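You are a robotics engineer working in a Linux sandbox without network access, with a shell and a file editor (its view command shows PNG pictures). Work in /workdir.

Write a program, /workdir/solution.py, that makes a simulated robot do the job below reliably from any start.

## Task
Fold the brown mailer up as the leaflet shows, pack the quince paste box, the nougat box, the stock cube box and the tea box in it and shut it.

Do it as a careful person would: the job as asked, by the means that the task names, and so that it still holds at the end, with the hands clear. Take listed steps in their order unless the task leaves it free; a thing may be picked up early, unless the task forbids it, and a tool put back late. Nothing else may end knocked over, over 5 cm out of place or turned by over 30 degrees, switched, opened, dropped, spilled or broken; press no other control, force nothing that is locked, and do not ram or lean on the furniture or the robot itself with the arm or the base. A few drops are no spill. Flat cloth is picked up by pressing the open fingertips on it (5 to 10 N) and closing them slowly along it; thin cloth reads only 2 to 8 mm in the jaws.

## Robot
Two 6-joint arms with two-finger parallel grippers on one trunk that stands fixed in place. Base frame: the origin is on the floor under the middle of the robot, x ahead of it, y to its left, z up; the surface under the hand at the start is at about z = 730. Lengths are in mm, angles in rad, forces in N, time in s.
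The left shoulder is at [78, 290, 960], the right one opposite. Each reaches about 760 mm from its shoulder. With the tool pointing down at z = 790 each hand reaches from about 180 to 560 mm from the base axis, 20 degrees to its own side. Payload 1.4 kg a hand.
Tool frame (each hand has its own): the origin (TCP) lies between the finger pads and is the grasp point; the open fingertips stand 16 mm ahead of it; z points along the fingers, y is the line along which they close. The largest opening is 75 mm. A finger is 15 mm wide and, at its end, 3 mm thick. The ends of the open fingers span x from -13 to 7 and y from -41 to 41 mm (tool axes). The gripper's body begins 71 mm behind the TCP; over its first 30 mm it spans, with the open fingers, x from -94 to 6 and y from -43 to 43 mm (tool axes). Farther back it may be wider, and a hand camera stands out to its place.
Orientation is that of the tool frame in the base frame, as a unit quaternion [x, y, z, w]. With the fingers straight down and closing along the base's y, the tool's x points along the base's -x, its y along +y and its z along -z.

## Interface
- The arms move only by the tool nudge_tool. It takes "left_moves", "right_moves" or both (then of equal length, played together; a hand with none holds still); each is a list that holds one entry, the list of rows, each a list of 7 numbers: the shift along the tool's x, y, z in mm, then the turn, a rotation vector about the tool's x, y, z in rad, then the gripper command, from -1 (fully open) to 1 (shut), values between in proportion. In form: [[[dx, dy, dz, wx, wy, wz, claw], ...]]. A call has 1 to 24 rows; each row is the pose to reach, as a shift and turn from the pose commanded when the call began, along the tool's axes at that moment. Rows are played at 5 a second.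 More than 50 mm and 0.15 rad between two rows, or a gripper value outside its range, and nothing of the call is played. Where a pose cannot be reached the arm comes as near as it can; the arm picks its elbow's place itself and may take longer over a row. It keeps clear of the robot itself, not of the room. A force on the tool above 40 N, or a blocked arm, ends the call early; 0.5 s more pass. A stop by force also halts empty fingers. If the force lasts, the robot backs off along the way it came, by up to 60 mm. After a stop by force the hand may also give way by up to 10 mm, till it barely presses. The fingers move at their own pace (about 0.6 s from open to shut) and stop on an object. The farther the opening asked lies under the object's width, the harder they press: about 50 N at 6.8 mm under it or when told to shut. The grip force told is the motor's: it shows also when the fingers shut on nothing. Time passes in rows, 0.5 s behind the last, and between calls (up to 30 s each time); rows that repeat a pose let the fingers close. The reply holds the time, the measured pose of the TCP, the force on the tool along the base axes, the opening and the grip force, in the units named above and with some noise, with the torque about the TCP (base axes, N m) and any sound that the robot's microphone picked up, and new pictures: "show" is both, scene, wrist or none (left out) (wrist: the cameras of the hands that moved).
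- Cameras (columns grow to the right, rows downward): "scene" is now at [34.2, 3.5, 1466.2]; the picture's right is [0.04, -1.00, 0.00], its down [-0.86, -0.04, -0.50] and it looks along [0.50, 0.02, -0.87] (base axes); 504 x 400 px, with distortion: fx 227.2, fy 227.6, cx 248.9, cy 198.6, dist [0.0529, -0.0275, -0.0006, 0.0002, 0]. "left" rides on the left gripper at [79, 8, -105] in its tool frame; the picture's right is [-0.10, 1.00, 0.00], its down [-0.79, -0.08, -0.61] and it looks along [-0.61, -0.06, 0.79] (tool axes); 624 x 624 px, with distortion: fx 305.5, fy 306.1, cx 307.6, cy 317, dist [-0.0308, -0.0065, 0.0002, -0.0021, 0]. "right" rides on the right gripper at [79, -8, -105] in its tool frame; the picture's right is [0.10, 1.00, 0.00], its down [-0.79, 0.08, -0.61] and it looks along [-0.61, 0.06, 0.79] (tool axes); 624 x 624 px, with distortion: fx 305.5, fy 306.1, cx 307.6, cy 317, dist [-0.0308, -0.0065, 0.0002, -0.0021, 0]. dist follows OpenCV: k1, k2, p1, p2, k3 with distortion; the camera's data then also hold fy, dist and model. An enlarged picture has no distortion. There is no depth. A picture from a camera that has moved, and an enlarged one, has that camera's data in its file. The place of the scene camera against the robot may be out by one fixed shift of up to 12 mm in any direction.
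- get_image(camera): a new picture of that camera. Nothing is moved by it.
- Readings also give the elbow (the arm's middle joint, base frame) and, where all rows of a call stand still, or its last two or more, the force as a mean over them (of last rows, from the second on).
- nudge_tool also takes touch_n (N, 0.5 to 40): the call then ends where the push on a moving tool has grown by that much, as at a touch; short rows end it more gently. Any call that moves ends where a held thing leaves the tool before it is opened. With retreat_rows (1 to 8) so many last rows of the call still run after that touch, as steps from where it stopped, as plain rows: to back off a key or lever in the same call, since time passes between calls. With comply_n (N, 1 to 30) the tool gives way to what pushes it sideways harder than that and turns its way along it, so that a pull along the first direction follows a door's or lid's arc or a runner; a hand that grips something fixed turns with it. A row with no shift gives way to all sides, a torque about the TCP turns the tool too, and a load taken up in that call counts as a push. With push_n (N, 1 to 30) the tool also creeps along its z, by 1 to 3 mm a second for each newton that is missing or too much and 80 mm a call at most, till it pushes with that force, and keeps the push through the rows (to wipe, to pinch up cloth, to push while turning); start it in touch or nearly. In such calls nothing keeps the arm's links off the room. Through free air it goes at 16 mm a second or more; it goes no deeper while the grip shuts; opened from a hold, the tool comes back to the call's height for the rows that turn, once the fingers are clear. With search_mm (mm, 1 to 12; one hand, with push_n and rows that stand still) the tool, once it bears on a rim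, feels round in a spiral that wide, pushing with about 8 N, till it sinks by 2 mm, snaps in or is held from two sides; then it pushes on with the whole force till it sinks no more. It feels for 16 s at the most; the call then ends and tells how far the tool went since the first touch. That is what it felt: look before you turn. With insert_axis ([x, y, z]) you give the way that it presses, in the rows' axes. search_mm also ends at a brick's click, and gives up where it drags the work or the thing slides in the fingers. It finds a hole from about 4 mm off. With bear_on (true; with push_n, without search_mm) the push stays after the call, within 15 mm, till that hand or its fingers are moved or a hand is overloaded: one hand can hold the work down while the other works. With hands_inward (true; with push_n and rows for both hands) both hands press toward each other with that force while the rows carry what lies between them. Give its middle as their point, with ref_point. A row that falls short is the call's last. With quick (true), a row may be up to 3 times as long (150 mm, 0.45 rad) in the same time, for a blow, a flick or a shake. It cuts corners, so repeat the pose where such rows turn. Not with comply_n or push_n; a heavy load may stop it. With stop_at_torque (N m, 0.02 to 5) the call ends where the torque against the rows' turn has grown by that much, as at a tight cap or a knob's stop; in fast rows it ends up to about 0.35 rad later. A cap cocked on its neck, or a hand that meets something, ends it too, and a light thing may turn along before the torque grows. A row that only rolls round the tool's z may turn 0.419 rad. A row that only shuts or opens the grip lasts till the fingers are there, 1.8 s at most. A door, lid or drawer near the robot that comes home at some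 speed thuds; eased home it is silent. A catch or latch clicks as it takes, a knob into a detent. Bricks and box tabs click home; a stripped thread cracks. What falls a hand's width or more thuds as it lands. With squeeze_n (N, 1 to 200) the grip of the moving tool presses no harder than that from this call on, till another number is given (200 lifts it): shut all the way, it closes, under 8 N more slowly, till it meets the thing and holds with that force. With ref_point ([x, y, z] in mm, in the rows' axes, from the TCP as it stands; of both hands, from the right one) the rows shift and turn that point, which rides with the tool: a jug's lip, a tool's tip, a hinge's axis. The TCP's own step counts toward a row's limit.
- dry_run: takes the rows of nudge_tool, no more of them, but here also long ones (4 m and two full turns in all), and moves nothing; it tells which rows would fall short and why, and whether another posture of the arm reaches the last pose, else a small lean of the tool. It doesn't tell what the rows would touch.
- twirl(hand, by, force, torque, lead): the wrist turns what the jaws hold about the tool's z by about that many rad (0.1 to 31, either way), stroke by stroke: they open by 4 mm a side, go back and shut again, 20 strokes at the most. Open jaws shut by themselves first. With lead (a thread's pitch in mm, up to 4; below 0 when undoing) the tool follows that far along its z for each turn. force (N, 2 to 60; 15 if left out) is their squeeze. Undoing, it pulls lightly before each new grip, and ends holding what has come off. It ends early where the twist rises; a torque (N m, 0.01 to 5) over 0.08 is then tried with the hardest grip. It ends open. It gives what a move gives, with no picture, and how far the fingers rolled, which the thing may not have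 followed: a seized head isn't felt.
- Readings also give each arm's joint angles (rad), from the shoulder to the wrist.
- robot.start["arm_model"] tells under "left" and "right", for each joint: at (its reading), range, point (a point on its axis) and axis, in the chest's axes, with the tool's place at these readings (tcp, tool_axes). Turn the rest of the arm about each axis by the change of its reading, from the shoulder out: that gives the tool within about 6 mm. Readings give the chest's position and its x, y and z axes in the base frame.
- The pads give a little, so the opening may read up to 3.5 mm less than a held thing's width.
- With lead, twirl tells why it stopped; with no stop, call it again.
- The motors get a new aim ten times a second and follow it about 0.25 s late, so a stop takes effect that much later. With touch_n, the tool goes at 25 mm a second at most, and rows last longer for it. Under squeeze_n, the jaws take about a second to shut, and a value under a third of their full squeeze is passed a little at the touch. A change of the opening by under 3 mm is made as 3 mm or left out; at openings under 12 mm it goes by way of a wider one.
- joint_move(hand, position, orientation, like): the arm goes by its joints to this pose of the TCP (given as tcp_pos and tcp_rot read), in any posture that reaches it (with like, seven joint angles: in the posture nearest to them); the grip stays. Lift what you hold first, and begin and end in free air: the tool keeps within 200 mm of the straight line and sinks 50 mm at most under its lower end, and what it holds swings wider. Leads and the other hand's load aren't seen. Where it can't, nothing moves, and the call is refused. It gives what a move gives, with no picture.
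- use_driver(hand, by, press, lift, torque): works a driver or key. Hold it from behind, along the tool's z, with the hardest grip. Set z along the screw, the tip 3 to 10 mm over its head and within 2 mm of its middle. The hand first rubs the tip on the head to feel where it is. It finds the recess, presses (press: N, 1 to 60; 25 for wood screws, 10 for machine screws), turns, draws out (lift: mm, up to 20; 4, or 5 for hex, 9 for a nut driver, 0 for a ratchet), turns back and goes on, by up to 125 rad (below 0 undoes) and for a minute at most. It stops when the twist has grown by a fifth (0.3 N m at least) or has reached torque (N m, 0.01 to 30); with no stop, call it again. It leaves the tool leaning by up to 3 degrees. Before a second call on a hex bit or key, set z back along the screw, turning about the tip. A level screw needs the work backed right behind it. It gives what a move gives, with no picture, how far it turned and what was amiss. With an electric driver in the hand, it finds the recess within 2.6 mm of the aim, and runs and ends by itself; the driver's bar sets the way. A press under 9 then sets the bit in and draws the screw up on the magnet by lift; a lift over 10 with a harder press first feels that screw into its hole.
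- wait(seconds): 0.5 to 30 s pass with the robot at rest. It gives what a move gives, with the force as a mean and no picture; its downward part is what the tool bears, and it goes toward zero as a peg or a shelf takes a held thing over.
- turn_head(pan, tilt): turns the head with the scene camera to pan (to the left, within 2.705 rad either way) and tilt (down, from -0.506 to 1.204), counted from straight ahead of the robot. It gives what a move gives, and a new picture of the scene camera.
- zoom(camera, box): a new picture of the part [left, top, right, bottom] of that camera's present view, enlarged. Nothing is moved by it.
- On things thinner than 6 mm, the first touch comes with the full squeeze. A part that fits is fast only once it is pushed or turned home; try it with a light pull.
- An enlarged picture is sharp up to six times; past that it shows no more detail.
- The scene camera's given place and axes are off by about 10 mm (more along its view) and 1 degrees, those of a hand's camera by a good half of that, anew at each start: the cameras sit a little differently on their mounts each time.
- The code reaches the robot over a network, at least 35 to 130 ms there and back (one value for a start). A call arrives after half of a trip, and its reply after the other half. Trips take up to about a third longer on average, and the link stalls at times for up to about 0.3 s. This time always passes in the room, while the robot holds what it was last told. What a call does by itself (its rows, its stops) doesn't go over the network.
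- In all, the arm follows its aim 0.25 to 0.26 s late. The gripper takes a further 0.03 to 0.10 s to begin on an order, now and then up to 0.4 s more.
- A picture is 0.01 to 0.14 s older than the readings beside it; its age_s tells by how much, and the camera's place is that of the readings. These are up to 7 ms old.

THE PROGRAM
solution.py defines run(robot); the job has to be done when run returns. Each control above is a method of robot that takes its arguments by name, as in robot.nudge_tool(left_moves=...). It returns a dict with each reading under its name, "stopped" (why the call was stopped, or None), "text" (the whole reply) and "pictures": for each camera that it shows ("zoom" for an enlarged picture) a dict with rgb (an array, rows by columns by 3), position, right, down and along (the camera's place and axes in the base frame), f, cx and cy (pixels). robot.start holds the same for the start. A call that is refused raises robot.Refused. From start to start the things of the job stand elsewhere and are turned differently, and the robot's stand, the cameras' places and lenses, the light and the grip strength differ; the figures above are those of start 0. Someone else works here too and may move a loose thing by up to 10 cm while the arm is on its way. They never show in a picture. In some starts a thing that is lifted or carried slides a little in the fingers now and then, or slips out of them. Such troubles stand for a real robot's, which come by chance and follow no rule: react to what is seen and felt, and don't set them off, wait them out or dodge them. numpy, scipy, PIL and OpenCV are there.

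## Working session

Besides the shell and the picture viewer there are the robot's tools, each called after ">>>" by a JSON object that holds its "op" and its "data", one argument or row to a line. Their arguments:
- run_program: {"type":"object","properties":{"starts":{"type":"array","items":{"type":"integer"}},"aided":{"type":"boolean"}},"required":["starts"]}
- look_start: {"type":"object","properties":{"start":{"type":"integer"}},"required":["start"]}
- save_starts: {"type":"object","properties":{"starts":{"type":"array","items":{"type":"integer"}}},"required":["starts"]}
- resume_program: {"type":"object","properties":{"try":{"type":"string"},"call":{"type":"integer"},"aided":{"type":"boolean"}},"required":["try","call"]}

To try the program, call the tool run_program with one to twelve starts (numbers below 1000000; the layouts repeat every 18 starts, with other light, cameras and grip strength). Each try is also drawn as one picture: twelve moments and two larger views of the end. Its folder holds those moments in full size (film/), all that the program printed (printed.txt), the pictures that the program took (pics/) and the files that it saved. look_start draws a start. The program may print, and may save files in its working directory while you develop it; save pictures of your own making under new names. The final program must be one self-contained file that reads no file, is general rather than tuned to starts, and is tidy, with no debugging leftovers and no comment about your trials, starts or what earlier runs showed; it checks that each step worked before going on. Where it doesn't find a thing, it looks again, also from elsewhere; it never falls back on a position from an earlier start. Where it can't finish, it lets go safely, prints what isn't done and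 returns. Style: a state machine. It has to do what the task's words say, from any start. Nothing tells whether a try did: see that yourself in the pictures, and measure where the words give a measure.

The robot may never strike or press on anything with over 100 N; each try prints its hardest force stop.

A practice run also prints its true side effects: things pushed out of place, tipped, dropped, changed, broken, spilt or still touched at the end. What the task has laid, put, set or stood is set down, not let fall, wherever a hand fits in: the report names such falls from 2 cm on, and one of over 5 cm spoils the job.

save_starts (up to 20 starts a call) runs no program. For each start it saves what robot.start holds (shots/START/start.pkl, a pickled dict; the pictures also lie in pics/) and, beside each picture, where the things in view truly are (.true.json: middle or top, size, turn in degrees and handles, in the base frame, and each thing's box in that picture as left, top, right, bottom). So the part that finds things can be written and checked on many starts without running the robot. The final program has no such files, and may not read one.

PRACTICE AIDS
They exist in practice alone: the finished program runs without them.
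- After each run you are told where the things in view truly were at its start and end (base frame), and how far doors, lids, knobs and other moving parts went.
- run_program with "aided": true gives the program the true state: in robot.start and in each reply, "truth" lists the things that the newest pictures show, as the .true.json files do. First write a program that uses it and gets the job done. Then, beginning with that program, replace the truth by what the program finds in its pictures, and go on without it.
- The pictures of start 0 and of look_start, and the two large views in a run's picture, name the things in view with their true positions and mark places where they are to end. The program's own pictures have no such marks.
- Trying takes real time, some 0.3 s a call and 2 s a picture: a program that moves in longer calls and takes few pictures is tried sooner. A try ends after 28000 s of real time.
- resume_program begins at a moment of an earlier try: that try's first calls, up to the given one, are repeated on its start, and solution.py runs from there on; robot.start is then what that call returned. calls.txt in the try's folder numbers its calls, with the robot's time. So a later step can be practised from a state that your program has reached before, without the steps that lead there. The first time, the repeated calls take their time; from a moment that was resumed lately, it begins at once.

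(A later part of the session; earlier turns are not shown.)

```bash
cd /workdir/dev; cat h_poses.py i_bench.py
```

```text
# ---------------------------------------------------------------- tool poses on the mailer
# All are in the mailer's axes u, v, w and for work from its right side; angles are in degrees.

U = np.array([1.0, 0.0, 0.0])
TIP = (0, 0, 16)
SLACK = (0, 0, 0)


def touching(R, point, place):
    """The tool pose with orientation R that puts this point of the tool at the place."""
    return pose(R, np.array(place, float) - R @ np.array(point, float))


def tilted(azimuth, tilt, roll=0.0):
    """The tool pointing down, tilted toward the azimuth and then rolled about its own z."""
    return rot(np.array([sind(azimuth), -cosd(azimuth), 0]) * math.radians(tilt)) @ DOWN @ rot([0, 0, math.radians(roll)])


def facing(d, lean):
    """The tool pointing against the direction d, its tail and its camera leaning to the right."""
    return axes(-d * cosd(lean) - U * sind(lean), x=U)


def from_side(pitch, yaw):
    """The tool coming from the right, pitched down, its tail swung toward the front by yaw, its camera in front."""
    return axes(np.array([-cosd(pitch), 0, -sind(pitch)]), x=np.array([0, -1.0, 0])) @ rot([0, -math.radians(yaw), 0])


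def slope(angle):
    """The direction that rises toward the front by this angle."""
    return np.array([0, -cosd(angle), sind(angle)])


def swung(angle, r, off):
    """A point r along a flap that is folded by the angle and off behind it: how far out and how far in it lies."""
    return r * cosd(angle) + off * sind(angle), r * sind(angle) - off * cosd(angle)


def slot_key(v, lean, flip, du=0.0, w=-0.4):
    """One fingertip in a slot of the base."""
    R = axes(np.array([lean * sind(9), 0, -cosd(9)]), x=np.array([0, -flip, 0.0]))
    return touching(R, (0, -np.sign(R[2, 1]) * 8.4, 16), (91.7 + du, v, w))


def back_pin(w):
    """The shut fingertips over the flat back wall."""
    return touching(facing(slope(132), 0), TIP, (25, 73, w))


def front_edge(v, w):
    """One fingertip against the edge of the flat front wall."""
    R = facing(slope(80), 0)
    return touching(R, (0, -np.sign(R[2, 1]) * 25, 16), (35, v, w))


def front_grip(angle, u, r=24, tilt=0):
    """The front wall pinched r from its crease; the angles of the wall and the base count from the table."""
    return touching(facing(slope(angle), 27), TIP, np.array([u, 56.5, 0]) + 113 * slope(tilt) + r * slope(angle))


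def front_load(angle, force, moment=0, r=24):
    """The load at the pinch that brings this force and this folding moment to the front crease."""
    return np.r_[force, np.cross(-r * slope(angle), force) - moment * U]


def base_load(tilt, inward, lifting):
    """The force along the tilted base, toward the back crease, and across it."""
    return lifting * slope(tilt + 90) - inward * slope(tilt)


def prop_pose(angle, off=-6.5):
    """The shut fingertips on the inside of the back ear, to bend it backward."""
    out, inward = swung(angle, 44, off)
    R = from_side(37, np.interp(-angle, (60, 140), (0, -25)))
    return touching(R, (0, 0, 14), (95 + out, 60 - inward, np.interp(-angle, (10, 60), (7.5, 14))))


def ear_pose(end, wall, angle, off=6.5):
    """The shut fingertips on the outside of an ear of the back wall (end 1) or the front wall (end -1)."""
    out, inward = swung(angle, np.interp(angle, (-30, 20), (44, 38)), off)
    if end > 0:
        R = from_side(np.interp(angle, (-60, 0), (40, 44)), np.interp(angle, (0, 150), (2, 35)))
    else:
        R = from_side(np.interp(angle, (0, 90), (50, 70)), np.interp(angle, (0, 150), (10, 25)))
    return touching(R, (0, 0, 14), (95 + out, end * (56.5 + 24 * cosd(wall) - inward * sind(wall)), 24 * sind(wall) + inward * cosd(wall)))


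def ear_push(end, wall, angle):
    return np.array([-sind(angle), -end * cosd(angle) * sind(wall), cosd(angle) * cosd(wall)])


def inner_finger(R, opening):
    """The tip of that finger which is nearer to the middle of the mailer, or the upper one."""
    return 0, -np.sign(R[0, 1]) * (opening / 2 + 1.5), 15


def side_pose(outer, inner, opening=0):
    """One fingertip behind the inner wall; the angles of the outer and the inner wall count from flat."""
    out, up = swung(inner, 30, 3.5)
    u = 98.2 + 57.2 * cosd(outer) + 6.8 * cosd((outer + inner) / 2) + out
    w = 57.2 * sind(outer) + 6.8 * sind((outer + inner) / 2) + up
    R = from_side(np.clip(inner - 40, 35, 90), np.interp(inner, (0, 120), (10, 27)))
    return touching(R, inner_finger(R, opening), (u, -12, w))


def side_push(inner):
    return np.array([-sind(inner), 0, cosd(inner)])


def side_fork(opening, w):
    """The fingers astride the side wall, the outer one against it."""
    return touching(from_side(90, 27), TIP, (100.5 - opening / 2, -12, w))


def wing_pose(angle, opening, r=41, off=3.5, give=0.0):
    """The front fingertip behind a wing of the upright lid, the other one behind the lid."""
    R = rot([0, 0, -math.radians(3)]) @ axes(np.array([-cosd(25), 0, -sind(25)]), x=-UP)
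    out, inward = swung(angle, r, off)
    return touching(R, (0, -np.sign(R[1, 1]) * (opening / 2 + 1.5), 15), (87.1 + out, 56.5 - give - inward, 115))


def wing_push(angle):
    return np.array([-sind(angle), -cosd(angle), 0])


def on_lid(lid, back, off=HALF):
    """A point of the lid, so far back from the tuck's crease and off its middle plane; at angle 0 it is upright."""
    return np.array([0, 56.5, 57.3]) + (109.5 - back) * slope(90 - lid) + off * slope(180 - lid)


def on_tuck(lid, tuck, r, off=HALF):
    """A point of the tuck, r from its crease and off its middle plane."""
    return on_lid(lid, 0, 0) + r * slope(90 - lid - tuck) + off * slope(180 - lid - tuck)


def tuck_pinch(tuck, r=29):
    lid = -tuck / 22
    u = 5 + (r - 29) * math.tan(math.radians(27))
    return touching(facing(slope(90 - lid - tuck), 27), TIP, on_tuck(lid, tuck, r, 0) + u * U)


def tuck_load(tuck, moment, down, backward=0.0):
    return np.r_[0, backward, -down, np.cross(-29 * slope(90 - tuck), -down * UP) + moment * U]


def spanning(near, far):
    """The pose that puts the fingertips on these two points, and its opening."""
    y = unit(far - near)
    return touching(facing(np.array([0, -y[2], y[1]]), 33), (4, 0, 16), (near + far) / 2), np.linalg.norm(far - near)


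def springing(angle, peak):
    """The share of its full moment with which a crease pushes back at this angle, once it was folded to the peak."""
    return np.clip((angle - 0.57 * peak + 6) / (0.43 * peak + 6), 0, 1)


def corner_load(lid, tuck, near, far, on_near, on_far):
    """The load of two fingertips that press on the tuck and on the lid with these forces."""
    near_push, far_push = -on_near * slope(180 - lid - tuck), -on_far * slope(180 - lid)
    return np.r_[near_push + far_push, np.cross((near - far) / 2, near_push - far_push)]


def corner_press(lid, tuck, r, clear=0, off=0):
    """Pose, opening and load with one fingertip on the tuck and the other level with it, behind the lid or clear of it."""
    near, back = on_tuck(lid, tuck, r, HALF + off), min(66, -r * cosd(lid + tuck) / cosd(lid))
    far = on_lid(lid, back)
    far += (0, (far[2] - near[2]) * math.tan(math.radians(lid)) + clear, near[2] - far[2])
    on_near = 220 / r * springing(tuck, 86)
    on_far = 0 if clear else max(0, min(240, 17 * lid) - on_near * (r + 109.5 * cosd(tuck))) / (109.5 - back)
    load = corner_load(lid, tuck, near, far, on_near, on_far)
    if clear:
        far[1] = max(far[1], near[1] + 46)
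    return *spanning(near, far), load


def lid_pinch(lid, opening):
    """The lid and the tuck, folded flat on it, between the fingertips."""
    return spanning(on_lid(lid, 33, HALF - opening), on_lid(lid, 33))[0]


def corner_cradle(lid, tuck, back=40):
    """Pose, opening and load with one fingertip on the tuck and one on the lid, both folded farther before."""
    near, far = on_tuck(lid, tuck, 34), on_lid(lid, back)
    on_near = 220 / 34 * springing(tuck, 168)
    on_far = max(0, 236 * springing(lid, 62) - on_near * (34 + 109.5 * cosd(tuck))) / (109.5 - back)
    return *spanning(near, far), corner_load(lid, tuck, near, far, on_near, on_far)


def lid_press(lid, pitch):
    """One fingertip on the lid, the other one swung round it by pitch."""
    far = on_lid(lid, 40)
    return spanning(far - 55 * slope(90 + pitch), far)[0]


def box_grasp(name, tilt, depth=14):
    """In the box's axes: the fingers across the box, the tail and the camera leaning toward -x by tilt."""
    R = rot([0, -math.radians(tilt), 0]) @ DOWN
    return touching(R, TIP, (4 * sind(tilt), 0, BOXES[name][2] / 2 - depth + 6 * abs(sind(tilt))))


# ---------------------------------------------------------------- knowing where things are, and free ways between them

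TABLE_TOP = [(x, y, TABLE) for x in (150, 800) for y in (-650, 650)]
Hold = namedtuple("Hold", "hand side u r")          # a pinch on the front wall


def park_pose(hand):
    return pose(DOWN, (290, 470 * SIDE[hand], 960))


class Bench:
    """The things on the table as last seen, and moves of the hands among them."""

    def __init__(self, robot):
        self.rig, self.table = Rig(robot), None
        self.base, self.angles = None, {}           # the mailer's pose and the angles of its panels
        self.boxes, self.packed = {}, {}            # poses of the boxes on the table, and of those in the mailer in its axes
        self.hold = None

    def frame(self, hand, side=None):
        """The mailer's axes for a hand that works from its own side, or from this one."""
        return Frame(self.base, side or -SIDE[hand])

    def track(self, hand, side=None):
        return self.rig.track(hand, self.frame(hand, side))

    def locate(self, *loose):
        """Finds the mailer and the angles of the loose panels anew; gives how far it is from where it was thought."""
        view = self.rig.look(corners(self.base, self.angles), 15)
        found = fit_mailer(view, self.base, self.angles, loose)
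        if found[2] < 0.72:
            view = self.rig.look(corners(self.base, self.angles), 110)
            rough = spot_mailer(view, self.base, self.angles) if self.angles else spot_blank(self.rig.look(TABLE_TOP))[0]
            view = self.rig.look(corners(rough, self.angles), 15)
            found = max(found, fit_mailer(view, rough, self.angles, loose), key=lambda fit: fit[2])
        if found[2] < 0.45:
            raise Trouble("the mailer is not seen as it should be")
        before = corners(self.base, self.angles)
        distance = np.linalg.norm(corners(found[0], self.angles) - before, axis=1).mean()
        self.base, self.angles = found[:2]
        if self.hold:
            frame = self.frame(self.hold.hand, self.hold.side)
            self.hold = self.hold._replace(u=carry(inv(frame.origin) @ self.rig.where(self.hold.hand), TIP)[0])
        return distance

    def undisturbed(self):
        """Whether the mailer still stands where it was seen; if not, it is found anew."""
        before = self.base, self.angles, self.hold
        if self.locate() > 6:
            return False
        self.base, self.angles, self.hold = before
        return True

    def still_shows(self, panel, *angles):
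        """Whether the panel shows at one of these angles instead of the one it should have."""
        view = self.rig.look(corners(self.base, {**self.angles, panel: angles[0]}), 25)
        return max(card_shown(view, self.base, self.angles, panel, angle) for angle in angles) > 0.6

    def find_box(self, name):
        """Finds a box on the table: from the head, and failing that with the hand cameras from either side."""
        near = spot_box(self.rig.look(TABLE_TOP), name)
        box = None if near is None else fit_box(self.rig.look(near, 75), name, near)
        for hand, y in (("left", 200), ("right", -200), ("left", 430), ("right", -430)):
            if box is None:
                self.rig.play(self.reach(hand, pose(tilted(0, 30), (330, y, 980)), 75).hold(2), show="wrist")
                view = self.rig.hand_view(hand)
                near = spot_box(view, name)
                box = None if near is None else fit_box(view, name, near)
                self.park(hand)
        if box is None:
            raise Trouble(f"the {name} is not found")
        self.boxes[name] = box

    def room(self, arm, q, opening):
        """The clearance of an arm at these joints from all that is known to stand about."""
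        balls, other = arm.balls(q, opening), self.rig.arms[OTHER[arm.hand]]
        boxes = {**self.boxes, **{name: self.base @ box for name, box in self.packed.items()}}
        return min(body_room(balls), (balls[:, 2] - balls[:, 3]).min() - TABLE,
                   room_between(balls, other.balls(other.q, other.opening)) - 10,
                   self.table.before_leaflet(balls, balls[:, 3]),
                   room_to_panels(balls, panel_poses(self.base, self.angles)),
                   *[room_between(balls, box_balls(name, box)) + 10 for name, box in boxes.items()])

    def reachable(self, hand, *poses, opening=0):
        """Whether the hand reaches all these poses, clear of the robot and the leaflet."""
        arm = self.rig.arms[hand]
        for T in poses:
            q, miss = arm.solve(T)
            balls = arm.balls(q, opening)
            if miss > 1 or body_room(balls) < 22 or self.table.before_leaflet(balls, balls[:, 3]) < 5:
                return False
        return True

    def reach(self, hand, goal, opening, frame=Frame()):
        """A track through free air to the pose."""
        arm, goal = self.rig.arms[hand], frame.pose(goal)
        end, miss = arm.solve(goal)
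        if miss > 3:
            raise Trouble(f"the {hand} hand cannot reach {goal[:3, 3].round()}")
        wide = max(opening, arm.opening)
        ends, known = [(q, self.room(arm, q, wide)) for q in (arm.q, end)], {}

        def lack(a, b):
            """By how much the way between two postures comes too close to something."""
            key = a.tobytes() + b.tobytes()
            if key not in known:
                known[key] = max(min(25, *[room - 3 + 25 * np.abs(q - at).max() for at, room in ends]) - self.room(arm, q, wide)
                                 for q in np.linspace(a, b, 2 + int(np.abs(b - a).max() / 0.08))[1:])
            return known[key]

        def ways_off(q):
            T = arm.tool(q)
            steps = [UP * h + np.array([0, arm.side * y, 0]) - T[:3, 2] * back for h, y, back in
                     ((0, 0, 70), (90, 0, 0), (40, 90, 30), (170, 40, 0), (60, 190, 0))]
            return [[]] + [[arm.solve(shifted(T, d), q)[0]] for d in steps]

        aside = [[]] + [[arm.solve(pose(tilted(0, 25), (x, arm.side * y, z)))[0]] for x, y, z in ((300, 330, 930), (330, 180, 1020))]
        leaving, coming = ways_off(arm.q), ways_off(end)
        paths = [[arm.q, *a, *m, *b, end] for a in leaving for m in aside for b in coming]
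        best = (np.inf, None)
        for path in sorted(paths, key=lambda p: (np.abs(np.diff(p, axis=0)) * (2, 2, 2, 1, 1, 0.5)).max(1).sum() + 0.05 * len(p)):
            if all(lack(a, b) < best[0] for a, b in zip(path, path[1:])):
                best = max(lack(a, b) for a, b in zip(path, path[1:])), path
                if best[0] <= 0:
                    break
        if best[0] > 15:
            raise Trouble(f"the {hand} hand finds no free way to {goal[:3, 3].round()}")
        track = self.rig.track(hand, frame)
        for q in best[1][1:]:
            track.swing(q, opening)
        return track

    def approach(self, hand, goal, opening, side=None):
        """Brings the hand to a pose in the mailer's axes, and again if the mailer was moved meanwhile."""
        for _ in range(3):
            self.rig.play(self.reach(hand, goal, opening, self.frame(hand, side)))
            if self.hold or self.undisturbed():
                return self.track(hand, side)
        raise Trouble("the mailer does not stay where it is")

    def park(self, *hands):
        for hand in hands:
            self.rig.play(self.reach(hand, park_pose(hand), 75))

    def check_pinch(self, hand, what):
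        if not 1.0 < self.rig.width(hand) < 4.5:
            raise Trouble(f"the {hand} hand has missed the {what}")

    def holding(self, angle, down=0, moment=0, lift=0):
        """A track on which the holding hand keeps the front wall at this angle and presses the base down, or lifts it."""
        hand, side, u, r = self.hold
        track = self.rig.track(hand, Frame(shifted(self.base, UP * lift), side))
        return track.line(front_grip(angle, u, r), force=front_load(angle, -down * UP, moment, r), step=8)

    def take_hold(self, hand):
        """Pinches the front wall on the hand's own side, above the boxes if there are any."""
        tilt, r = max(self.angles.get("base", 0), 0), 41 if self.packed else 24
        angle = self.angles["front"] + self.angles.get("base", 0)
        track = self.approach(hand, front_grip(angle, 45, 85, tilt), 30 if self.packed else 40)
        self.rig.play(track.line(front_grip(angle, 45, r, tilt), step=12).hold(1).hold(4, 0))
        self.check_pinch(hand, "front wall")
        self.hold = Hold(hand, -SIDE[hand], 45, r)
        self.rig.play(self.holding(89, 4, 100))
        self.angles.update(base=0, front=89)

    def let_go(self, angle):
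        """Lets the front wall go at its resting angle and parks the hand."""
        hand, _, u, _ = self.hold
        self.rig.play(self.holding(angle).hold(3, 30).line(front_grip(angle, u, 90)))
        self.hold, self.angles["front"] = None, angle
        self.park(hand)

    def bring(self, *goals):
        """Takes the mailer through these poses by its front wall."""
        hand, side, u, r = self.hold
        lift = UP * (3 if self.packed else 8)
        track = self.holding(89, lift=lift[2])
        for goal in goals:
            distance, angle = gap(self.base, goal)
            for share in np.linspace(0, 1, 2 + int(max(distance / 20, angle / 0.08)))[1:]:
                track.frame = Frame(shifted(blend(self.base, goal, share), lift), side)
                track.line(front_grip(89, u, r))
            self.base = goal
        track.frame = Frame(self.base, side)
        self.rig.play(track.hold(1).line(front_grip(89, u, r), step=4).hold(1))
        self.check_pinch(hand, "front wall")
        self.angles["front"] = 89

    def pick(self, name, hand, choose_grasp):
        """Lifts a box off the table, by the grasp in its axes that choose_grasp gives for its pose."""
        rig, width = self.rig, BOXES[name][1]
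        for _ in range(3):
            box = self.boxes[name]
            grasp = choose_grasp(box)
            rig.play(self.reach(hand, shifted(box @ grasp, UP * 45), min(75, width + 28)).hold(2), show="wrist")
            seen = fit_box(rig.hand_view(hand), name, np.r_[box[:2, 3], TABLE])
            if seen is None:
                self.park(hand)
                self.find_box(name)
                continue
            self.boxes[name] = seen = like(seen, box)
            if gap(seen, box)[0] < 12 and gap(seen, box)[1] < 0.15:
                break
        else:
            raise Trouble(f"the {name} is not where it was seen")
        rig.play(rig.track(hand).line(shifted(seen @ grasp, UP * 25), seen @ grasp, step=12).hold(1).hold(4, width - 7))
        if abs(rig.width(hand) - width + 1) > 3.5:
            raise Trouble(f"the {hand} hand has missed the {name}")
        del self.boxes[name]
        rig.arms[hand].cargo = box_balls(name, inv(grasp))
        rig.play(rig.track(hand).line(shifted(seen @ grasp, UP * 35), step=15), carrying=True)
        return grasp

    def grasp_seen(self, name, hand, grasp):
        """The grasp on the carried box as the hand's last picture shows it."""
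        tool = self.rig.where(hand)
        box = tool @ inv(grasp)
        seen = fit_box(self.rig.hand_view(hand), name, box[:3, 3] - UP * BOXES[name][2] / 2)
        if abs(self.rig.width(hand) - BOXES[name][1] + 1) > 3.5:
            raise Trouble(f"the {name} has slipped out of the fingers")
        if seen is None:
            return grasp
        return shifted(grasp, (inv(like(seen, box)) @ tool)[:3, 3] * (1, 0, 0) - grasp[:3, 3] * (1, 0, 0))

    def set_down(self, hand, tool):
        """Lowers the carried box till the tool has this pose."""
        self.rig.play(self.rig.track(hand).line(shifted(tool, UP * 12), step=12).hold(1).line(tool, step=4).hold(2), carrying=True)
        self.rig.arms[hand].cargo = np.zeros((0, 4))
```

```bash
cd /workdir/dev; cat d_view.py e_blank.py e_room.py f_cal.py f_boxes.py g_table.py
```

```text
# ---------------------------------------------------------------- pictures

TINTS = {"card": (0.20, 0.305), "quince paste box": (0.56, 0.07), "nougat box": (-0.19, -0.26),
         "stock cube box": (0.18, 1.0), "tea box": (-0.29, 0.29)}   # log red/green, log green/blue against the table


def project(lens, camera, P):
    X = (np.asarray(P, float) - camera[:3, 3]) @ camera[:3, :3]
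    z = np.maximum(X[..., 2], 5)
    x, y = X[..., 0] / z, X[..., 1] / z
    if lens.get("dist") is not None:
        k1, k2, p1, p2, k3 = lens["dist"]
        r = np.minimum(x * x + y * y, 2.5)
        g = 1 + r * (k1 + r * (k2 + r * k3))
        x, y = x * g + 2 * p1 * x * y + p2 * (r + 2 * x * x), y * g + p1 * (r + 2 * y * y) + 2 * p2 * x * y
    return np.stack([x * lens["f"] + lens["cx"], y * lens.get("fy", lens["f"]) + lens["cy"]], -1)


def sample(image, xy):
    return map_coordinates(image, [xy[..., 1], xy[..., 0]], order=1, mode="nearest")


class View:
    """A picture with the true pose of its camera."""

    def __init__(self, picture, camera, balls=np.zeros((0, 4)), white=None):
        self.lens = {k: picture[k] for k in ("f", "fy", "cx", "cy", "dist") if k in picture}
        self.rgb, self.camera, self.balls = picture["rgb"], camera, balls
        self.height, self.width = self.rgb.shape[:2]
        smooth = cv2.GaussianBlur(self.rgb.astype("f4"), (0, 0), 0.7)
        self.grey, self.warmth = smooth.mean(2), smooth[..., 0] - smooth[..., 2]
        logs = np.log(smooth + 4)
        self.chroma = logs[..., :2] - logs[..., 1:]
        self.white = white

    def project(self, P, camera=None):
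        return project(self.lens, self.camera if camera is None else camera, P)

    def inside(self, xy, border=3):
        x, y = xy[..., 0], xy[..., 1]
        return (x > border) & (x < self.width - 1 - border) & (y > border) & (y < self.height - 1 - border)

    def in_sight(self, P):
        """Which of the points are neither behind an arm or the arms' plate nor seen close beside them."""
        eye = self.camera[:3, 3]
        rays, to = P - eye, self.balls[:, :3] - eye
        rays /= np.linalg.norm(rays, axis=1)[:, None]
        past_plate = (eye[0] + rays[:, 0] * (854 - eye[2]) / rays[:, 2] > 180) | (eye[0] > 180)
        return ((to * to).sum(1) - (rays @ to.T) ** 2 > (self.balls[:, 3] + 5) ** 2).all(1) & past_plate

    def balance(self):
        """The tint of the table: that of the commonest colourless, not too dark pixels."""
        if self.white is None:
            chroma = self.chroma[::3, ::3][self.grey[::3, ::3] > 0.6 * np.median(self.grey)]
            chroma = chroma[chroma.sum(1) < np.percentile(chroma.sum(1), 8) + 0.25]
            self.white = np.median(chroma, 0)
        return self.white

    def likeness(self, name):
        """Per pixel, 1 for the tint of this thing and 0 for colourless or other tints."""
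        tint, chroma = np.array(TINTS[name], "f4"), self.chroma - self.balance()
        size = np.linalg.norm(tint)
        along = chroma @ tint / size ** 2
        across = np.abs(chroma[..., 0] * tint[1] - chroma[..., 1] * tint[0]) / size
        if name == "card":
            fits = np.clip((2.1 - along) / 0.3, 0, 1) * np.clip((0.144 - across) / 0.05, 0, 1)
        else:
            fits = np.clip((0.1 + 0.15 * size * along - across) / 0.05, 0, 1)
        return (np.clip((along - 0.35) / 0.3, 0, 1) * fits).astype("f4")

    def from_above(self, image, x, y, z, yaw=0.0):
        """The image laid on a level plane; rows follow x and columns y, both turned by yaw."""
        X, Y = np.meshgrid(x, y, indexing="ij")
        xy = self.project(np.stack([X, Y, np.full(X.shape, z)], -1) @ rot([0, 0, yaw]).T).astype("f4")
        return cv2.remap(image, xy[..., 0], xy[..., 1], cv2.INTER_LINEAR)


# ---------------------------------------------------------------- the mailer

HALF = 1.4                                          # half the thickness of the card


def mirror(points, u=1, v=1):
    return [(a * u, b * v) for a, b in points]


def make_panels():
    """name: (parent, point on the crease, crease axis, outline), with u to the right and v toward the lid.

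    The crease between base and back wall stays on the table, and the angles of both are counted from the table."""
    ear = [(95, 59.5), (143.5, 59.5), (147.2, 63.2), (147.2, 95.2), (122.3, 109.3), (95, 110.8)]
    wing = [(87.5, 116.5), (95.5, 117.8), (103.3, 121.5), (109.8, 126.8), (119.5, 137.4), (127.5, 149),
            (135.2, 163.6), (135.2, 200.5), (87.5, 216.8)]
    tuck = [(82.5, 223.3), (82.5, 253), (81.2, 260.5), (75.2, 269), (68.4, 273), (60, 274.6)]
    front = [(95, -56.5), (95, -112.9), (10.8, -112.9), (8.8, -106.8), (4, -102.5)]
    outer = [(98.2, 56.5), (104, 57.9), (155.4, 57.9)]
    top = [(155.4, 53.6), (162.2, 53.6)]
    inner = [(162.2, 53.6), (217, 50.6), (217, 40.3), (219.9, 38), (219.9, 20.5), (217, 18.3)]
    panels = {
        "base": (None, (0, 56.5), (-1, 0), [(-98.2, -56.5), (98.2, -56.5), (98.2, 56.5), (-98.2, 56.5)]),
        "front": ("base", (0, -56.5), (-1, 0), front + mirror(front, -1)[::-1]),
        "back": (None, (0, 56.5), (1, 0), [(-95, 56.5), (95, 56.5), (95, 113.8), (-95, 113.8)]),
        "lid": ("back", (0, 113.8), (1, 0), [(-87.5, 113.8), (87.5, 113.8), (87.5, 223.3), (-87.5, 223.3)]),
        "tuck": ("lid", (0, 223.3), (1, 0), tuck + mirror(tuck, -1)[::-1])}
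    for hand, side in SIDE.items():
        s = -side
        panels[hand + " front ear"] = ("front", (95 * s, 0), (0, -s), mirror(ear, s, -1))
        panels[hand + " back ear"] = ("back", (95 * s, 0), (0, -s), mirror(ear, s))
        panels[hand + " wing"] = ("lid", (87.1 * s, 0), (0, -s), mirror(wing, s))
        parent = "base"
        for name, half in ((" outer", outer), (" top", top), (" inner", inner)):
            panels[hand + name] = (parent, (half[0][0] * s, 0), (0, -s), mirror(half, s) + mirror(half, s, -1)[::-1])
            parent = hand + name
    return panels


PANELS = make_panels()


def panel_poses(base, angles):
    """For each panel, the transform from the flat blank to the room; angles in degrees."""
    poses, base = {}, shifted(base, -113 * sind(min(angles.get("base", 0), 0)) * UP)      # tipped forward, it rests on its front
    for name, (parent, point, axis, _) in PANELS.items():
        poses[name] = poses.get(parent, base)
        if angles.get(name):
            poses[name] = poses[name] @ hinge(np.r_[point, 0.0], np.r_[axis, 0.0], math.radians(angles[name]))
    return poses


def make_edges():
    """Points along the edges of both faces of all panels: the panel's number, the point and the edge's direction."""
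    found = []
    for k, (_, _, _, outline) in enumerate(PANELS.values()):
        for a, b in zip(np.array(outline, float), np.roll(outline, -1, 0)):
            length = np.linalg.norm(b - a)
            t, count = (b - a) / length, int(length / 4) * (length >= 5)
            found += [(k, *a + t * (1.5 + (i + 0.5) / count * (length - 3)), w, *t, 0) for i in range(count) for w in (HALF, -HALF)]
    found = np.array(found)
    return found[:, 0].astype(int), found[:, 1:4], found[:, 4:]


EDGE_PANEL, EDGE_POINT, EDGE_WAY = make_edges()
BLANK_MIDDLE = np.array([0.0, 60.0])


def edge_points(poses, chosen=slice(None), along=0.0):
    T = np.array(list(poses.values()))[EDGE_PANEL[chosen]]
    return np.einsum("nij,nj->ni", T[:, :3, :3], EDGE_POINT[chosen] + along * EDGE_WAY[chosen]) + T[:, :3, 3]


def draw_mailer(view, camera, poses):
    """Where the mailer would show in the picture: a mask of twice the picture's size."""
    mask = np.zeros((2 * view.height, 2 * view.width), "u1")
    for name, T in poses.items():
        outline = np.array(PANELS[name][3], float)
        faces = [view.project(carry(T, np.c_[outline, np.full(len(outline), w)]), camera) for w in (HALF, -HALF)]
        a, b = [((2 * face + 0.5).clip(-4000, 4000) * 8).round().astype("i4") for face in faces]
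        for shape in [a, b, *np.stack([a, b, np.roll(b, 1, 0), np.roll(a, 1, 0)], 1)]:
            cv2.fillPoly(mask, [shape], 1, shift=3)
    return mask


def covered(mask, xy):
    x, y = np.moveaxis((2 * xy + 0.5).round().astype(int), -1, 0)
    return mask[y.clip(0, len(mask) - 1), x.clip(0, mask.shape[1] - 1)] > 0


def expected_rim(view, camera, poses):
    """The edge points that should stand out against the room: their numbers, pixels and outward directions."""
    P = edge_points(poses)
    at = view.project(P, camera)
    t = view.project(edge_points(poses, along=1.0), camera) - at
    n = np.c_[t[:, 1], -t[:, 0]] / (np.linalg.norm(t, axis=1)[:, None] + 1e-9)
    mask = draw_mailer(view, camera, poses)
    n[covered(mask, at + 4 * n)] *= -1
    good = ~np.any([covered(mask, at + d * n) for d in (1.2, 3, 6, 9)], 0) & covered(mask, at - 3 * n)
    twin = np.arange(len(at)) ^ 1
    good &= ~(good[twin] & (((at[twin] - at) * n).sum(1) > 0))
    good &= view.inside(at) & ((P - camera[:3, 3]) @ camera[:3, 2] > 20) & view.in_sight(P)
    return np.flatnonzero(good), at[good], n[good]


def find_rim(view, camera, poses, reach):
    """Where the mailer's rim shows within reach pixels of its expected place, and how many points were looked for."""
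    chosen, at, n = expected_rim(view, camera, poses)
    s = np.arange(-reach - 3, reach + 3.01, 0.5)
    profile = sample(view.warmth, at[:, None] + s[None, :, None] * n[:, None])
    fall, s = profile[:, :-4] - profile[:, 4:], s[2:-2]
    k = np.argmax((fall * (1 - 0.3 * (s / (reach + 2)) ** 2))[:, 4:-4], 1) + 4
    i, around = np.arange(len(at)), np.arange(-4, 5)
    weight = np.clip(fall[i[:, None], k[:, None] + around] - 0.4 * fall[i, k][:, None], 1e-6, None)
    edge = at + (s[k] + (weight * around * 0.5).sum(1) / weight.sum(1))[:, None] * n
    card, beside = sample(view.grey, edge - 3 * n), sample(view.grey, edge + 3 * n)
    good = view.inside(edge) & (fall[i, k] > 0.1 * card + 3) & (beside > 0.55 * card)
    return (chosen[good], edge[good], n[good]), len(chosen)


def rim_misses(view, camera, poses, rim):
    chosen, edge, n = rim
    return ((view.project(edge_points(poses, chosen), camera) - edge) * n).sum(1)


def fit_rim(view, model, spread, reaches):
    """Fits model(x) -> (camera, panel poses) to the rim, x being expected within spread of zero.

    Gives x, the rim found and its share of the rim looked for."""
    x = np.zeros(len(spread))
    for reach in reaches:
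        rim, wanted = find_rim(view, *model(x), reach)
        if len(rim[0]) < 25:
            return x, tuple(part[:0] for part in rim), 0.0
        x = least_squares(lambda x: np.r_[rim_misses(view, *model(x), rim), x / spread * reach / 8], x,
                          loss="cauchy", f_scale=reach / 6, x_scale=spread, max_nfev=12).x
    good = np.abs(rim_misses(view, *model(x), rim)) < 1.2
    return x, tuple(part[good] for part in rim), good.sum() / wanted


def blank_mask(points_per_mm, centre, size, yaw=0.0):
    """The flat blank turned by yaw about a point of it that lies mid-picture; rows follow x."""
    mask = np.zeros((size, size), "u1")
    for _, _, _, outline in PANELS.values():
        xy = (np.array(outline) - centre) @ rot([0, 0, yaw])[:2, :2].T * points_per_mm + size // 2
        cv2.fillPoly(mask, [xy[:, ::-1].round().astype("i4")], 1)
    return mask


def spot_blank(view):
    """The rough pose of the flat blank, searched for over the whole table, and how well it matches."""
    x, y = np.arange(-200, 1100, 5.0), np.arange(-900, 900, 5.0)
    card = view.from_above(view.likeness("card"), x, y, TABLE + 2 * HALF)
    best = (-1e9,)
    for yaw in np.radians(np.arange(0, 360, 4)):
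        mask = blank_mask(0.2, BLANK_MIDDLE, 111, yaw)
        pattern = (2.0 * mask - cv2.dilate(mask, np.ones((11, 11), "u1"))).astype("f4")
        _, score, _, (j, i) = cv2.minMaxLoc(cv2.matchTemplate(card, pattern, cv2.TM_CCORR))
        best = max(best, (score / mask.sum(), x[i + 55], y[j + 55], yaw))
    return flat_pose(*best[1:], TABLE + HALF) @ pose(None, (*-BLANK_MIDDLE, 0)), best[0]


def moved(base, x):
    return base @ flat_pose(*x, 0)


def fit_mailer(view, base, angles, loose=(), reaches=(14, 8, 4, 3)):
    """The exact pose of the mailer near this one, with the angles of the loose panels, and the share of its rim seen."""
    def state(x):
        return moved(base, x[:3]), {**angles, **{name: angles.get(name, 0) + d for name, d in zip(loose, x[3:])}}

    x, _, share = fit_rim(view, lambda x: (view.camera, panel_poses(*state(x))), np.r_[30, 30, 0.2, [10] * len(loose)], reaches)
    return *state(x), share


def spot_mailer(view, base, angles):
    """The rough pose of the partly folded mailer within about 130 mm and 40 degrees of this one."""
    card = cv2.resize(view.likeness("card"), None, fx=0.25, fy=0.25, interpolation=cv2.INTER_AREA)
    for turns, reach in ((np.arange(-40, 41, 8), 130), (np.arange(-8, 9, 2), 30)):
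        middle = edge_points(panel_poses(base, angles)).mean(0)
        scale = (view.project(middle + np.eye(3)[:2]) - view.project(middle)).T / 4      # pixels per mm along x and y
        border, best = int(reach * np.abs(scale).max()) + 1, (-np.inf,)
        padded = cv2.copyMakeBorder(card, *[border] * 4, cv2.BORDER_CONSTANT, value=0)
        for turn in turns:
            turned = hinge(middle, UP, math.radians(turn)) @ base
            mask = draw_mailer(view, view.camera, panel_poses(turned, angles)).astype("f4")
            mask = cv2.resize(mask, card.shape[::-1], interpolation=cv2.INTER_AREA)
            pattern = 2 * mask - cv2.dilate(mask, np.ones((9, 9), "u1"))
            _, score, _, at = cv2.minMaxLoc(cv2.matchTemplate(padded, pattern, cv2.TM_CCORR))
            best = max(best, (score / (mask.sum() + 1), turn, at, turned), key=lambda found: found[0])
        base = shifted(best[3], np.r_[np.linalg.solve(scale, np.subtract(best[2], border)), 0])
    return base


def card_shown(view, base, angles, name, trial):
    """The share of card in that part of the picture where the panel would show only at the trial angle."""
    now, then = (draw_mailer(view, view.camera, panel_poses(base, a))[::2, ::2] for a in (angles, {**angles, name: trial}))
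    only = (then > 0) & (cv2.dilate(now, np.ones((9, 9), "u1")) == 0)
    return view.likeness("card")[only].mean() if only.sum() > 30 else 0.0


def room_to_panels(balls, poses):
    """The clearance of the balls from the mailer."""
    room = np.inf
    for name, T in poses.items():
        P, a = carry(inv(T), balls[:, :3]), np.array(PANELS[name][3], float)
        edge, to = np.roll(a, -1, 0) - a, P[:, None, :2] - a
        along = np.clip((to * edge).sum(2) / (edge * edge).sum(1), 0, 1)
        beside = np.linalg.norm(to - along[..., None] * edge, axis=2).min(1)
        turn = edge[:, 0] * to[..., 1] - edge[:, 1] * to[..., 0]
        crossing = ((to[..., 1] >= 0) != (to[..., 1] >= edge[:, 1])) & (turn * edge[:, 1] > 0)
        beside[crossing.sum(1) % 2 == 1] = 0
        room = min(room, (np.hypot(beside, P[:, 2]) - balls[:, 3]).min() - HALF)
    return room


def corners(base, angles):
    """The corners of all panels."""
    return np.concatenate([carry(T, [(u, v, 0) for u, v in PANELS[name][3]]) for name, T in panel_poses(base, angles).items()])


def standing(x, y, turn):
    """The pose of the mailer with its base at x, y and its lid turned from straight ahead by so many degrees."""
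    return flat_pose(x, y, math.radians(turn - 90), TABLE + HALF)


# ---------------------------------------------------------------- calibration on the flat blank

ERROR_SPREAD = np.r_[15, 15, 8, np.radians([0.7, 1.2, 1.2]), np.radians([1.5, 1.5, 3, 1.5]),
                     2, 2, 2, np.radians([0.7, 0.7, 2.5]), 5, 5, 9, np.radians([0.5, 0.5, 0.5])]
OPEN_TIPS = np.array([[5.0, -38.8, 16.0], [5.0, 38.8, 16.0]])


def settle_eye(view, base):
    """The scene camera's pose and the blank's that agree with the picture and with the table's height."""
    spread = np.r_[8, 8, 14, np.radians([0.8, 0.8, 0.8]), 60, 60, 0.5]
    x, _, share = fit_rim(view, lambda x: (view.camera @ twist(x[:6]), panel_poses(moved(base, x[6:]), {})), spread, (16, 10, 6, 4, 3, 3))
    return view.camera @ twist(x[:6]), moved(base, x[6:]), share


def find_tips(arm, views):
    """The pixels of the two open fingertips, which stay dark in all of a hand's pictures."""
    brightest = np.max([v.grey for v in views], 0)
    tips = []
    for guess in project(views[0].lens, arm.mount, OPEN_TIPS):
        x, y = (guess - 25).round().astype(int)
        window = cv2.resize(brightest[y:y + 50, x:x + 50], None, fx=4, fy=4, interpolation=cv2.INTER_CUBIC)
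        dark = np.percentile(window, 5)
        _, labels, stats, _ = cv2.connectedComponentsWithStats((window < dark + 0.35 * (np.median(window) - dark)).astype("u1"))
        rows, columns = np.nonzero(labels == 1 + np.argmax(stats[1:, cv2.CC_STAT_AREA]))
        top = rows < rows.min() + 8
        tips.append(np.array([x, y]) + (np.array([columns[top].mean(), rows.min()]) + 0.5) / 4 - 0.5)
    return np.array(tips)


def calibrate(arm, views):
    """Fits the arm's errors to hand pictures of the flat blank; each view has its joints and the blank's pose."""
    tips, used = find_tips(arm, views), []

    def misses(x):
        arm.set_errors(x)
        parts = [rim_misses(v, arm.tool(v.joints) @ arm.lens, v.poses, v.rim) * 6 / math.sqrt(len(v.rim[0])) for v in used]
        tip_miss = project(views[0].lens, arm.lens, OPEN_TIPS) - tips
        return np.concatenate([*parts, tip_miss.ravel() * 3, x / ERROR_SPREAD])

    spread = np.r_[15, 15, 15, 0.06, 0.06, 0.06]
    for _ in range(2):
        for view in views:
            if view in used:
                continue
            camera = arm.tool(view.joints) @ arm.lens
            reaches = (20, 12, 8, 4, 3) if len(used) > 1 else (50, 35, 25, 15, 8, 4, 3)
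            view.rim = fit_rim(view, lambda x: (camera @ twist(x), view.poses), spread, reaches)[1]
            if len(view.rim[0]) > 90:
                used.append(view)
                arm.set_errors(least_squares(misses, arm.errors, x_scale=ERROR_SPREAD, max_nfev=6).x)
    worst = max((np.std(rim_misses(v, arm.tool(v.joints) @ arm.lens, v.poses, v.rim)) for v in used), default=9)
    return len(used), worst



# ---------------------------------------------------------------- the small boxes

BOXES = {"quince paste box": (80, 52, 19), "tea box": (72, 54, 19), "nougat box": (110, 36, 18), "stock cube box": (74, 50, 18)}


def spot_box(view, name):
    """Roughly where a box of that colour lies, or None."""
    x, y = np.arange(100, 900, 4.0), np.arange(-700, 700, 4.0)
    share = cv2.blur(view.from_above(view.likeness(name), x, y, TABLE + 12), (9, 9))
    _, best, _, (j, i) = cv2.minMaxLoc(share)
    return np.array([x[i], y[j], TABLE]) if best > 0.3 else None


def fit_box(view, name, near):
    """The pose of the middle of the box that lies flat on the level of this point, close to it, or None."""
    length, width, height = BOXES[name]
    x, y, top = near[0] + np.arange(-110, 110.0), near[1] + np.arange(-110, 110.0), near[2] + height
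    mask = (view.from_above(view.likeness(name), x, y, top) > 0.5).astype("u1")
    mask = cv2.morphologyEx(cv2.morphologyEx(mask, cv2.MORPH_OPEN, np.ones((3, 3))), cv2.MORPH_CLOSE, np.ones((11, 11)))
    outlines = cv2.findContours(mask, cv2.RETR_EXTERNAL, cv2.CHAIN_APPROX_SIMPLE)[0]
    if not outlines:
        return None
    hull = np.concatenate([c for c in outlines if cv2.contourArea(c) > 0.2 * max(map(cv2.contourArea, outlines))] or outlines)
    hull = cv2.convexHull(hull)[:, 0, ::-1] + np.array([x[0], y[0]])
    eye, ways = view.camera[:3, 3], np.array([(cosd(a), sind(a)) for a in range(0, 360, 6)]).T
    shrink = (eye[2] - top) / (eye[2] - near[2])                 # the box's foot shows this much nearer to the camera
    rim = np.array([(1, 1), (1, -1), (-1, -1), (-1, 1)]) * (length / 2 - 2, width / 2 - 2)

    def misses(x):
        """By how much the box at x reaches farther than the patch of colour, in each direction."""
        lid = rim @ rot([0, 0, x[2]])[:2, :2].T + x[:2]
        return (np.r_[lid, eye[:2] + (lid - eye[:2]) * shrink] @ ways).max(0) + x[3] - (hull @ ways).max(0)

    fits = [least_squares(misses, [*(hull.min(0) + hull.max(0)) / 2, yaw, 1.5], loss="cauchy", x_scale=(1, 1, 0.03, 1), max_nfev=30,
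                          bounds=([-np.inf] * 3 + [-1.5], [np.inf] * 3 + [4])) for yaw in np.radians(np.arange(0, 180, 30))]
    best = min(fits, key=lambda fit: fit.cost)
    if np.percentile(np.abs(best.fun), 70) > 2:
        return None
    return flat_pose(*best.x[:3], near[2] + height / 2)


def box_balls(name, box):
    """Balls that stand for a box."""
    length, width, height = BOXES[name]
    points = [(x, y, 0) for x in np.linspace(9 - length / 2, length / 2 - 9, 5) for y in np.linspace(9 - width / 2, width / 2 - 9, 3)]
    return np.c_[carry(box, points), np.full(len(points), height / 2 + 2)]


def box_shown(view, name, box):
    """The share of the box's top that has its colour in the picture, if it has this pose."""
    length, width, height = BOXES[name]
    top = [(x, y, height / 2) for x in np.linspace(-0.4, 0.4, 12) * length for y in np.linspace(-0.4, 0.4, 8) * width]
    mask = cv2.morphologyEx(view.likeness(name), cv2.MORPH_CLOSE, np.ones((11, 11)))
    return sample(mask, view.project(carry(box, top))).mean()


def like(box, other):
    """Of the two poses of a box that look the same, the one nearer to the other."""
    return box if box[:3, 0] @ other[:3, 0] > 0 else box @ flat_pose(0, 0, math.pi, 0)


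# ---------------------------------------------------------------- the table

HIDDEN = 215.0                                      # the robot's own plate hides the table up to here


class Table:
    """The table's near and side edges as far as they show, and the foot of the leaflet that stands on it."""

    def __init__(self, view):
        x, y = np.arange(100, 900, 4.0), np.arange(-800, 800, 4.0)
        light = cv2.GaussianBlur(np.log(view.grey + 10), (0, 0), 0.5)
        coloured = np.max([view.likeness(name) for name in BOXES], 0)
        best = (-1,)
        for yaw in np.radians(np.arange(-15, 15.1, 0.5)):
            plan = view.from_above(light, x, y, TABLE, yaw)
            outward, sideways = np.gradient(plan)
            across = (outward < -0.022)[:, np.abs(y) < 480].mean(1)         # the floor is brighter than the table
            along = (np.abs(sideways) > 0.022)[(x > 420) & (x < 800)].mean(0)
            score = across[x < 380].max() + along[y > 440].max() + along[y < -440].max()
            best = max(best, (score, yaw, across, along, plan), key=lambda found: found[0])
        _, yaw, across, along, plan = best
        self.turn = rot([0, 0, yaw])[:2, :2]
        self.near = x[(x < 380) & (across > 0.45)].max(initial=HIDDEN)
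        self.left = y[(y > 440) & (along > 0.45)].min(initial=y[-1])
        self.right = y[(y < -440) & (along > 0.45)].max(initial=y[0])
        level = np.median(plan[(x > 400) & (x < 620)][:, np.abs(y) < 480][:, ::2])
        card, other = (view.from_above(mask, x, y, TABLE, yaw) for mask in (view.likeness("card"), coloured))
        things = cv2.dilate((other > 0.5).astype("u1"), np.ones((9, 9))) | (card > 0.6)
        bright = (plan > level + 0.22) & (things == 0) & (x > 450)[:, None] & (y < self.left - 40) & (y > self.right + 40)
        bright = cv2.morphologyEx(bright.astype("u1"), cv2.MORPH_OPEN, np.ones((1, 7))) > 0
        self.foot = np.c_[x[bright.argmax(0)], y][bright.any(0)] @ self.turn.T

    def within(self, points):
        """How far the points all lie inside the table's edges."""
        x, y = (np.reshape(points, (-1, np.shape(points)[-1]))[:, :2] @ self.turn).T
        return min(x.min() - self.near, self.left - y.max(), y.min() - self.right)

    def before_leaflet(self, points, radius=0.0):
        """How far the points, or balls about them, all keep in front of the leaflet, which leans back."""
        points = np.reshape(points, (-1, np.shape(points)[-1]))
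        lean = 0.3 * (points[:, 2] - TABLE).clip(0, 250)
        to = self.foot - (points[:, :2] - lean[:, None] * (1, 0))[:, None]
        behind = np.where(np.abs(to[..., 1]) < 4, to[..., 0], np.abs(to[..., 1]))
        return (np.where(to[..., 0] > 0, np.linalg.norm(to, axis=2), behind).min(1, initial=500) - radius).min()
```

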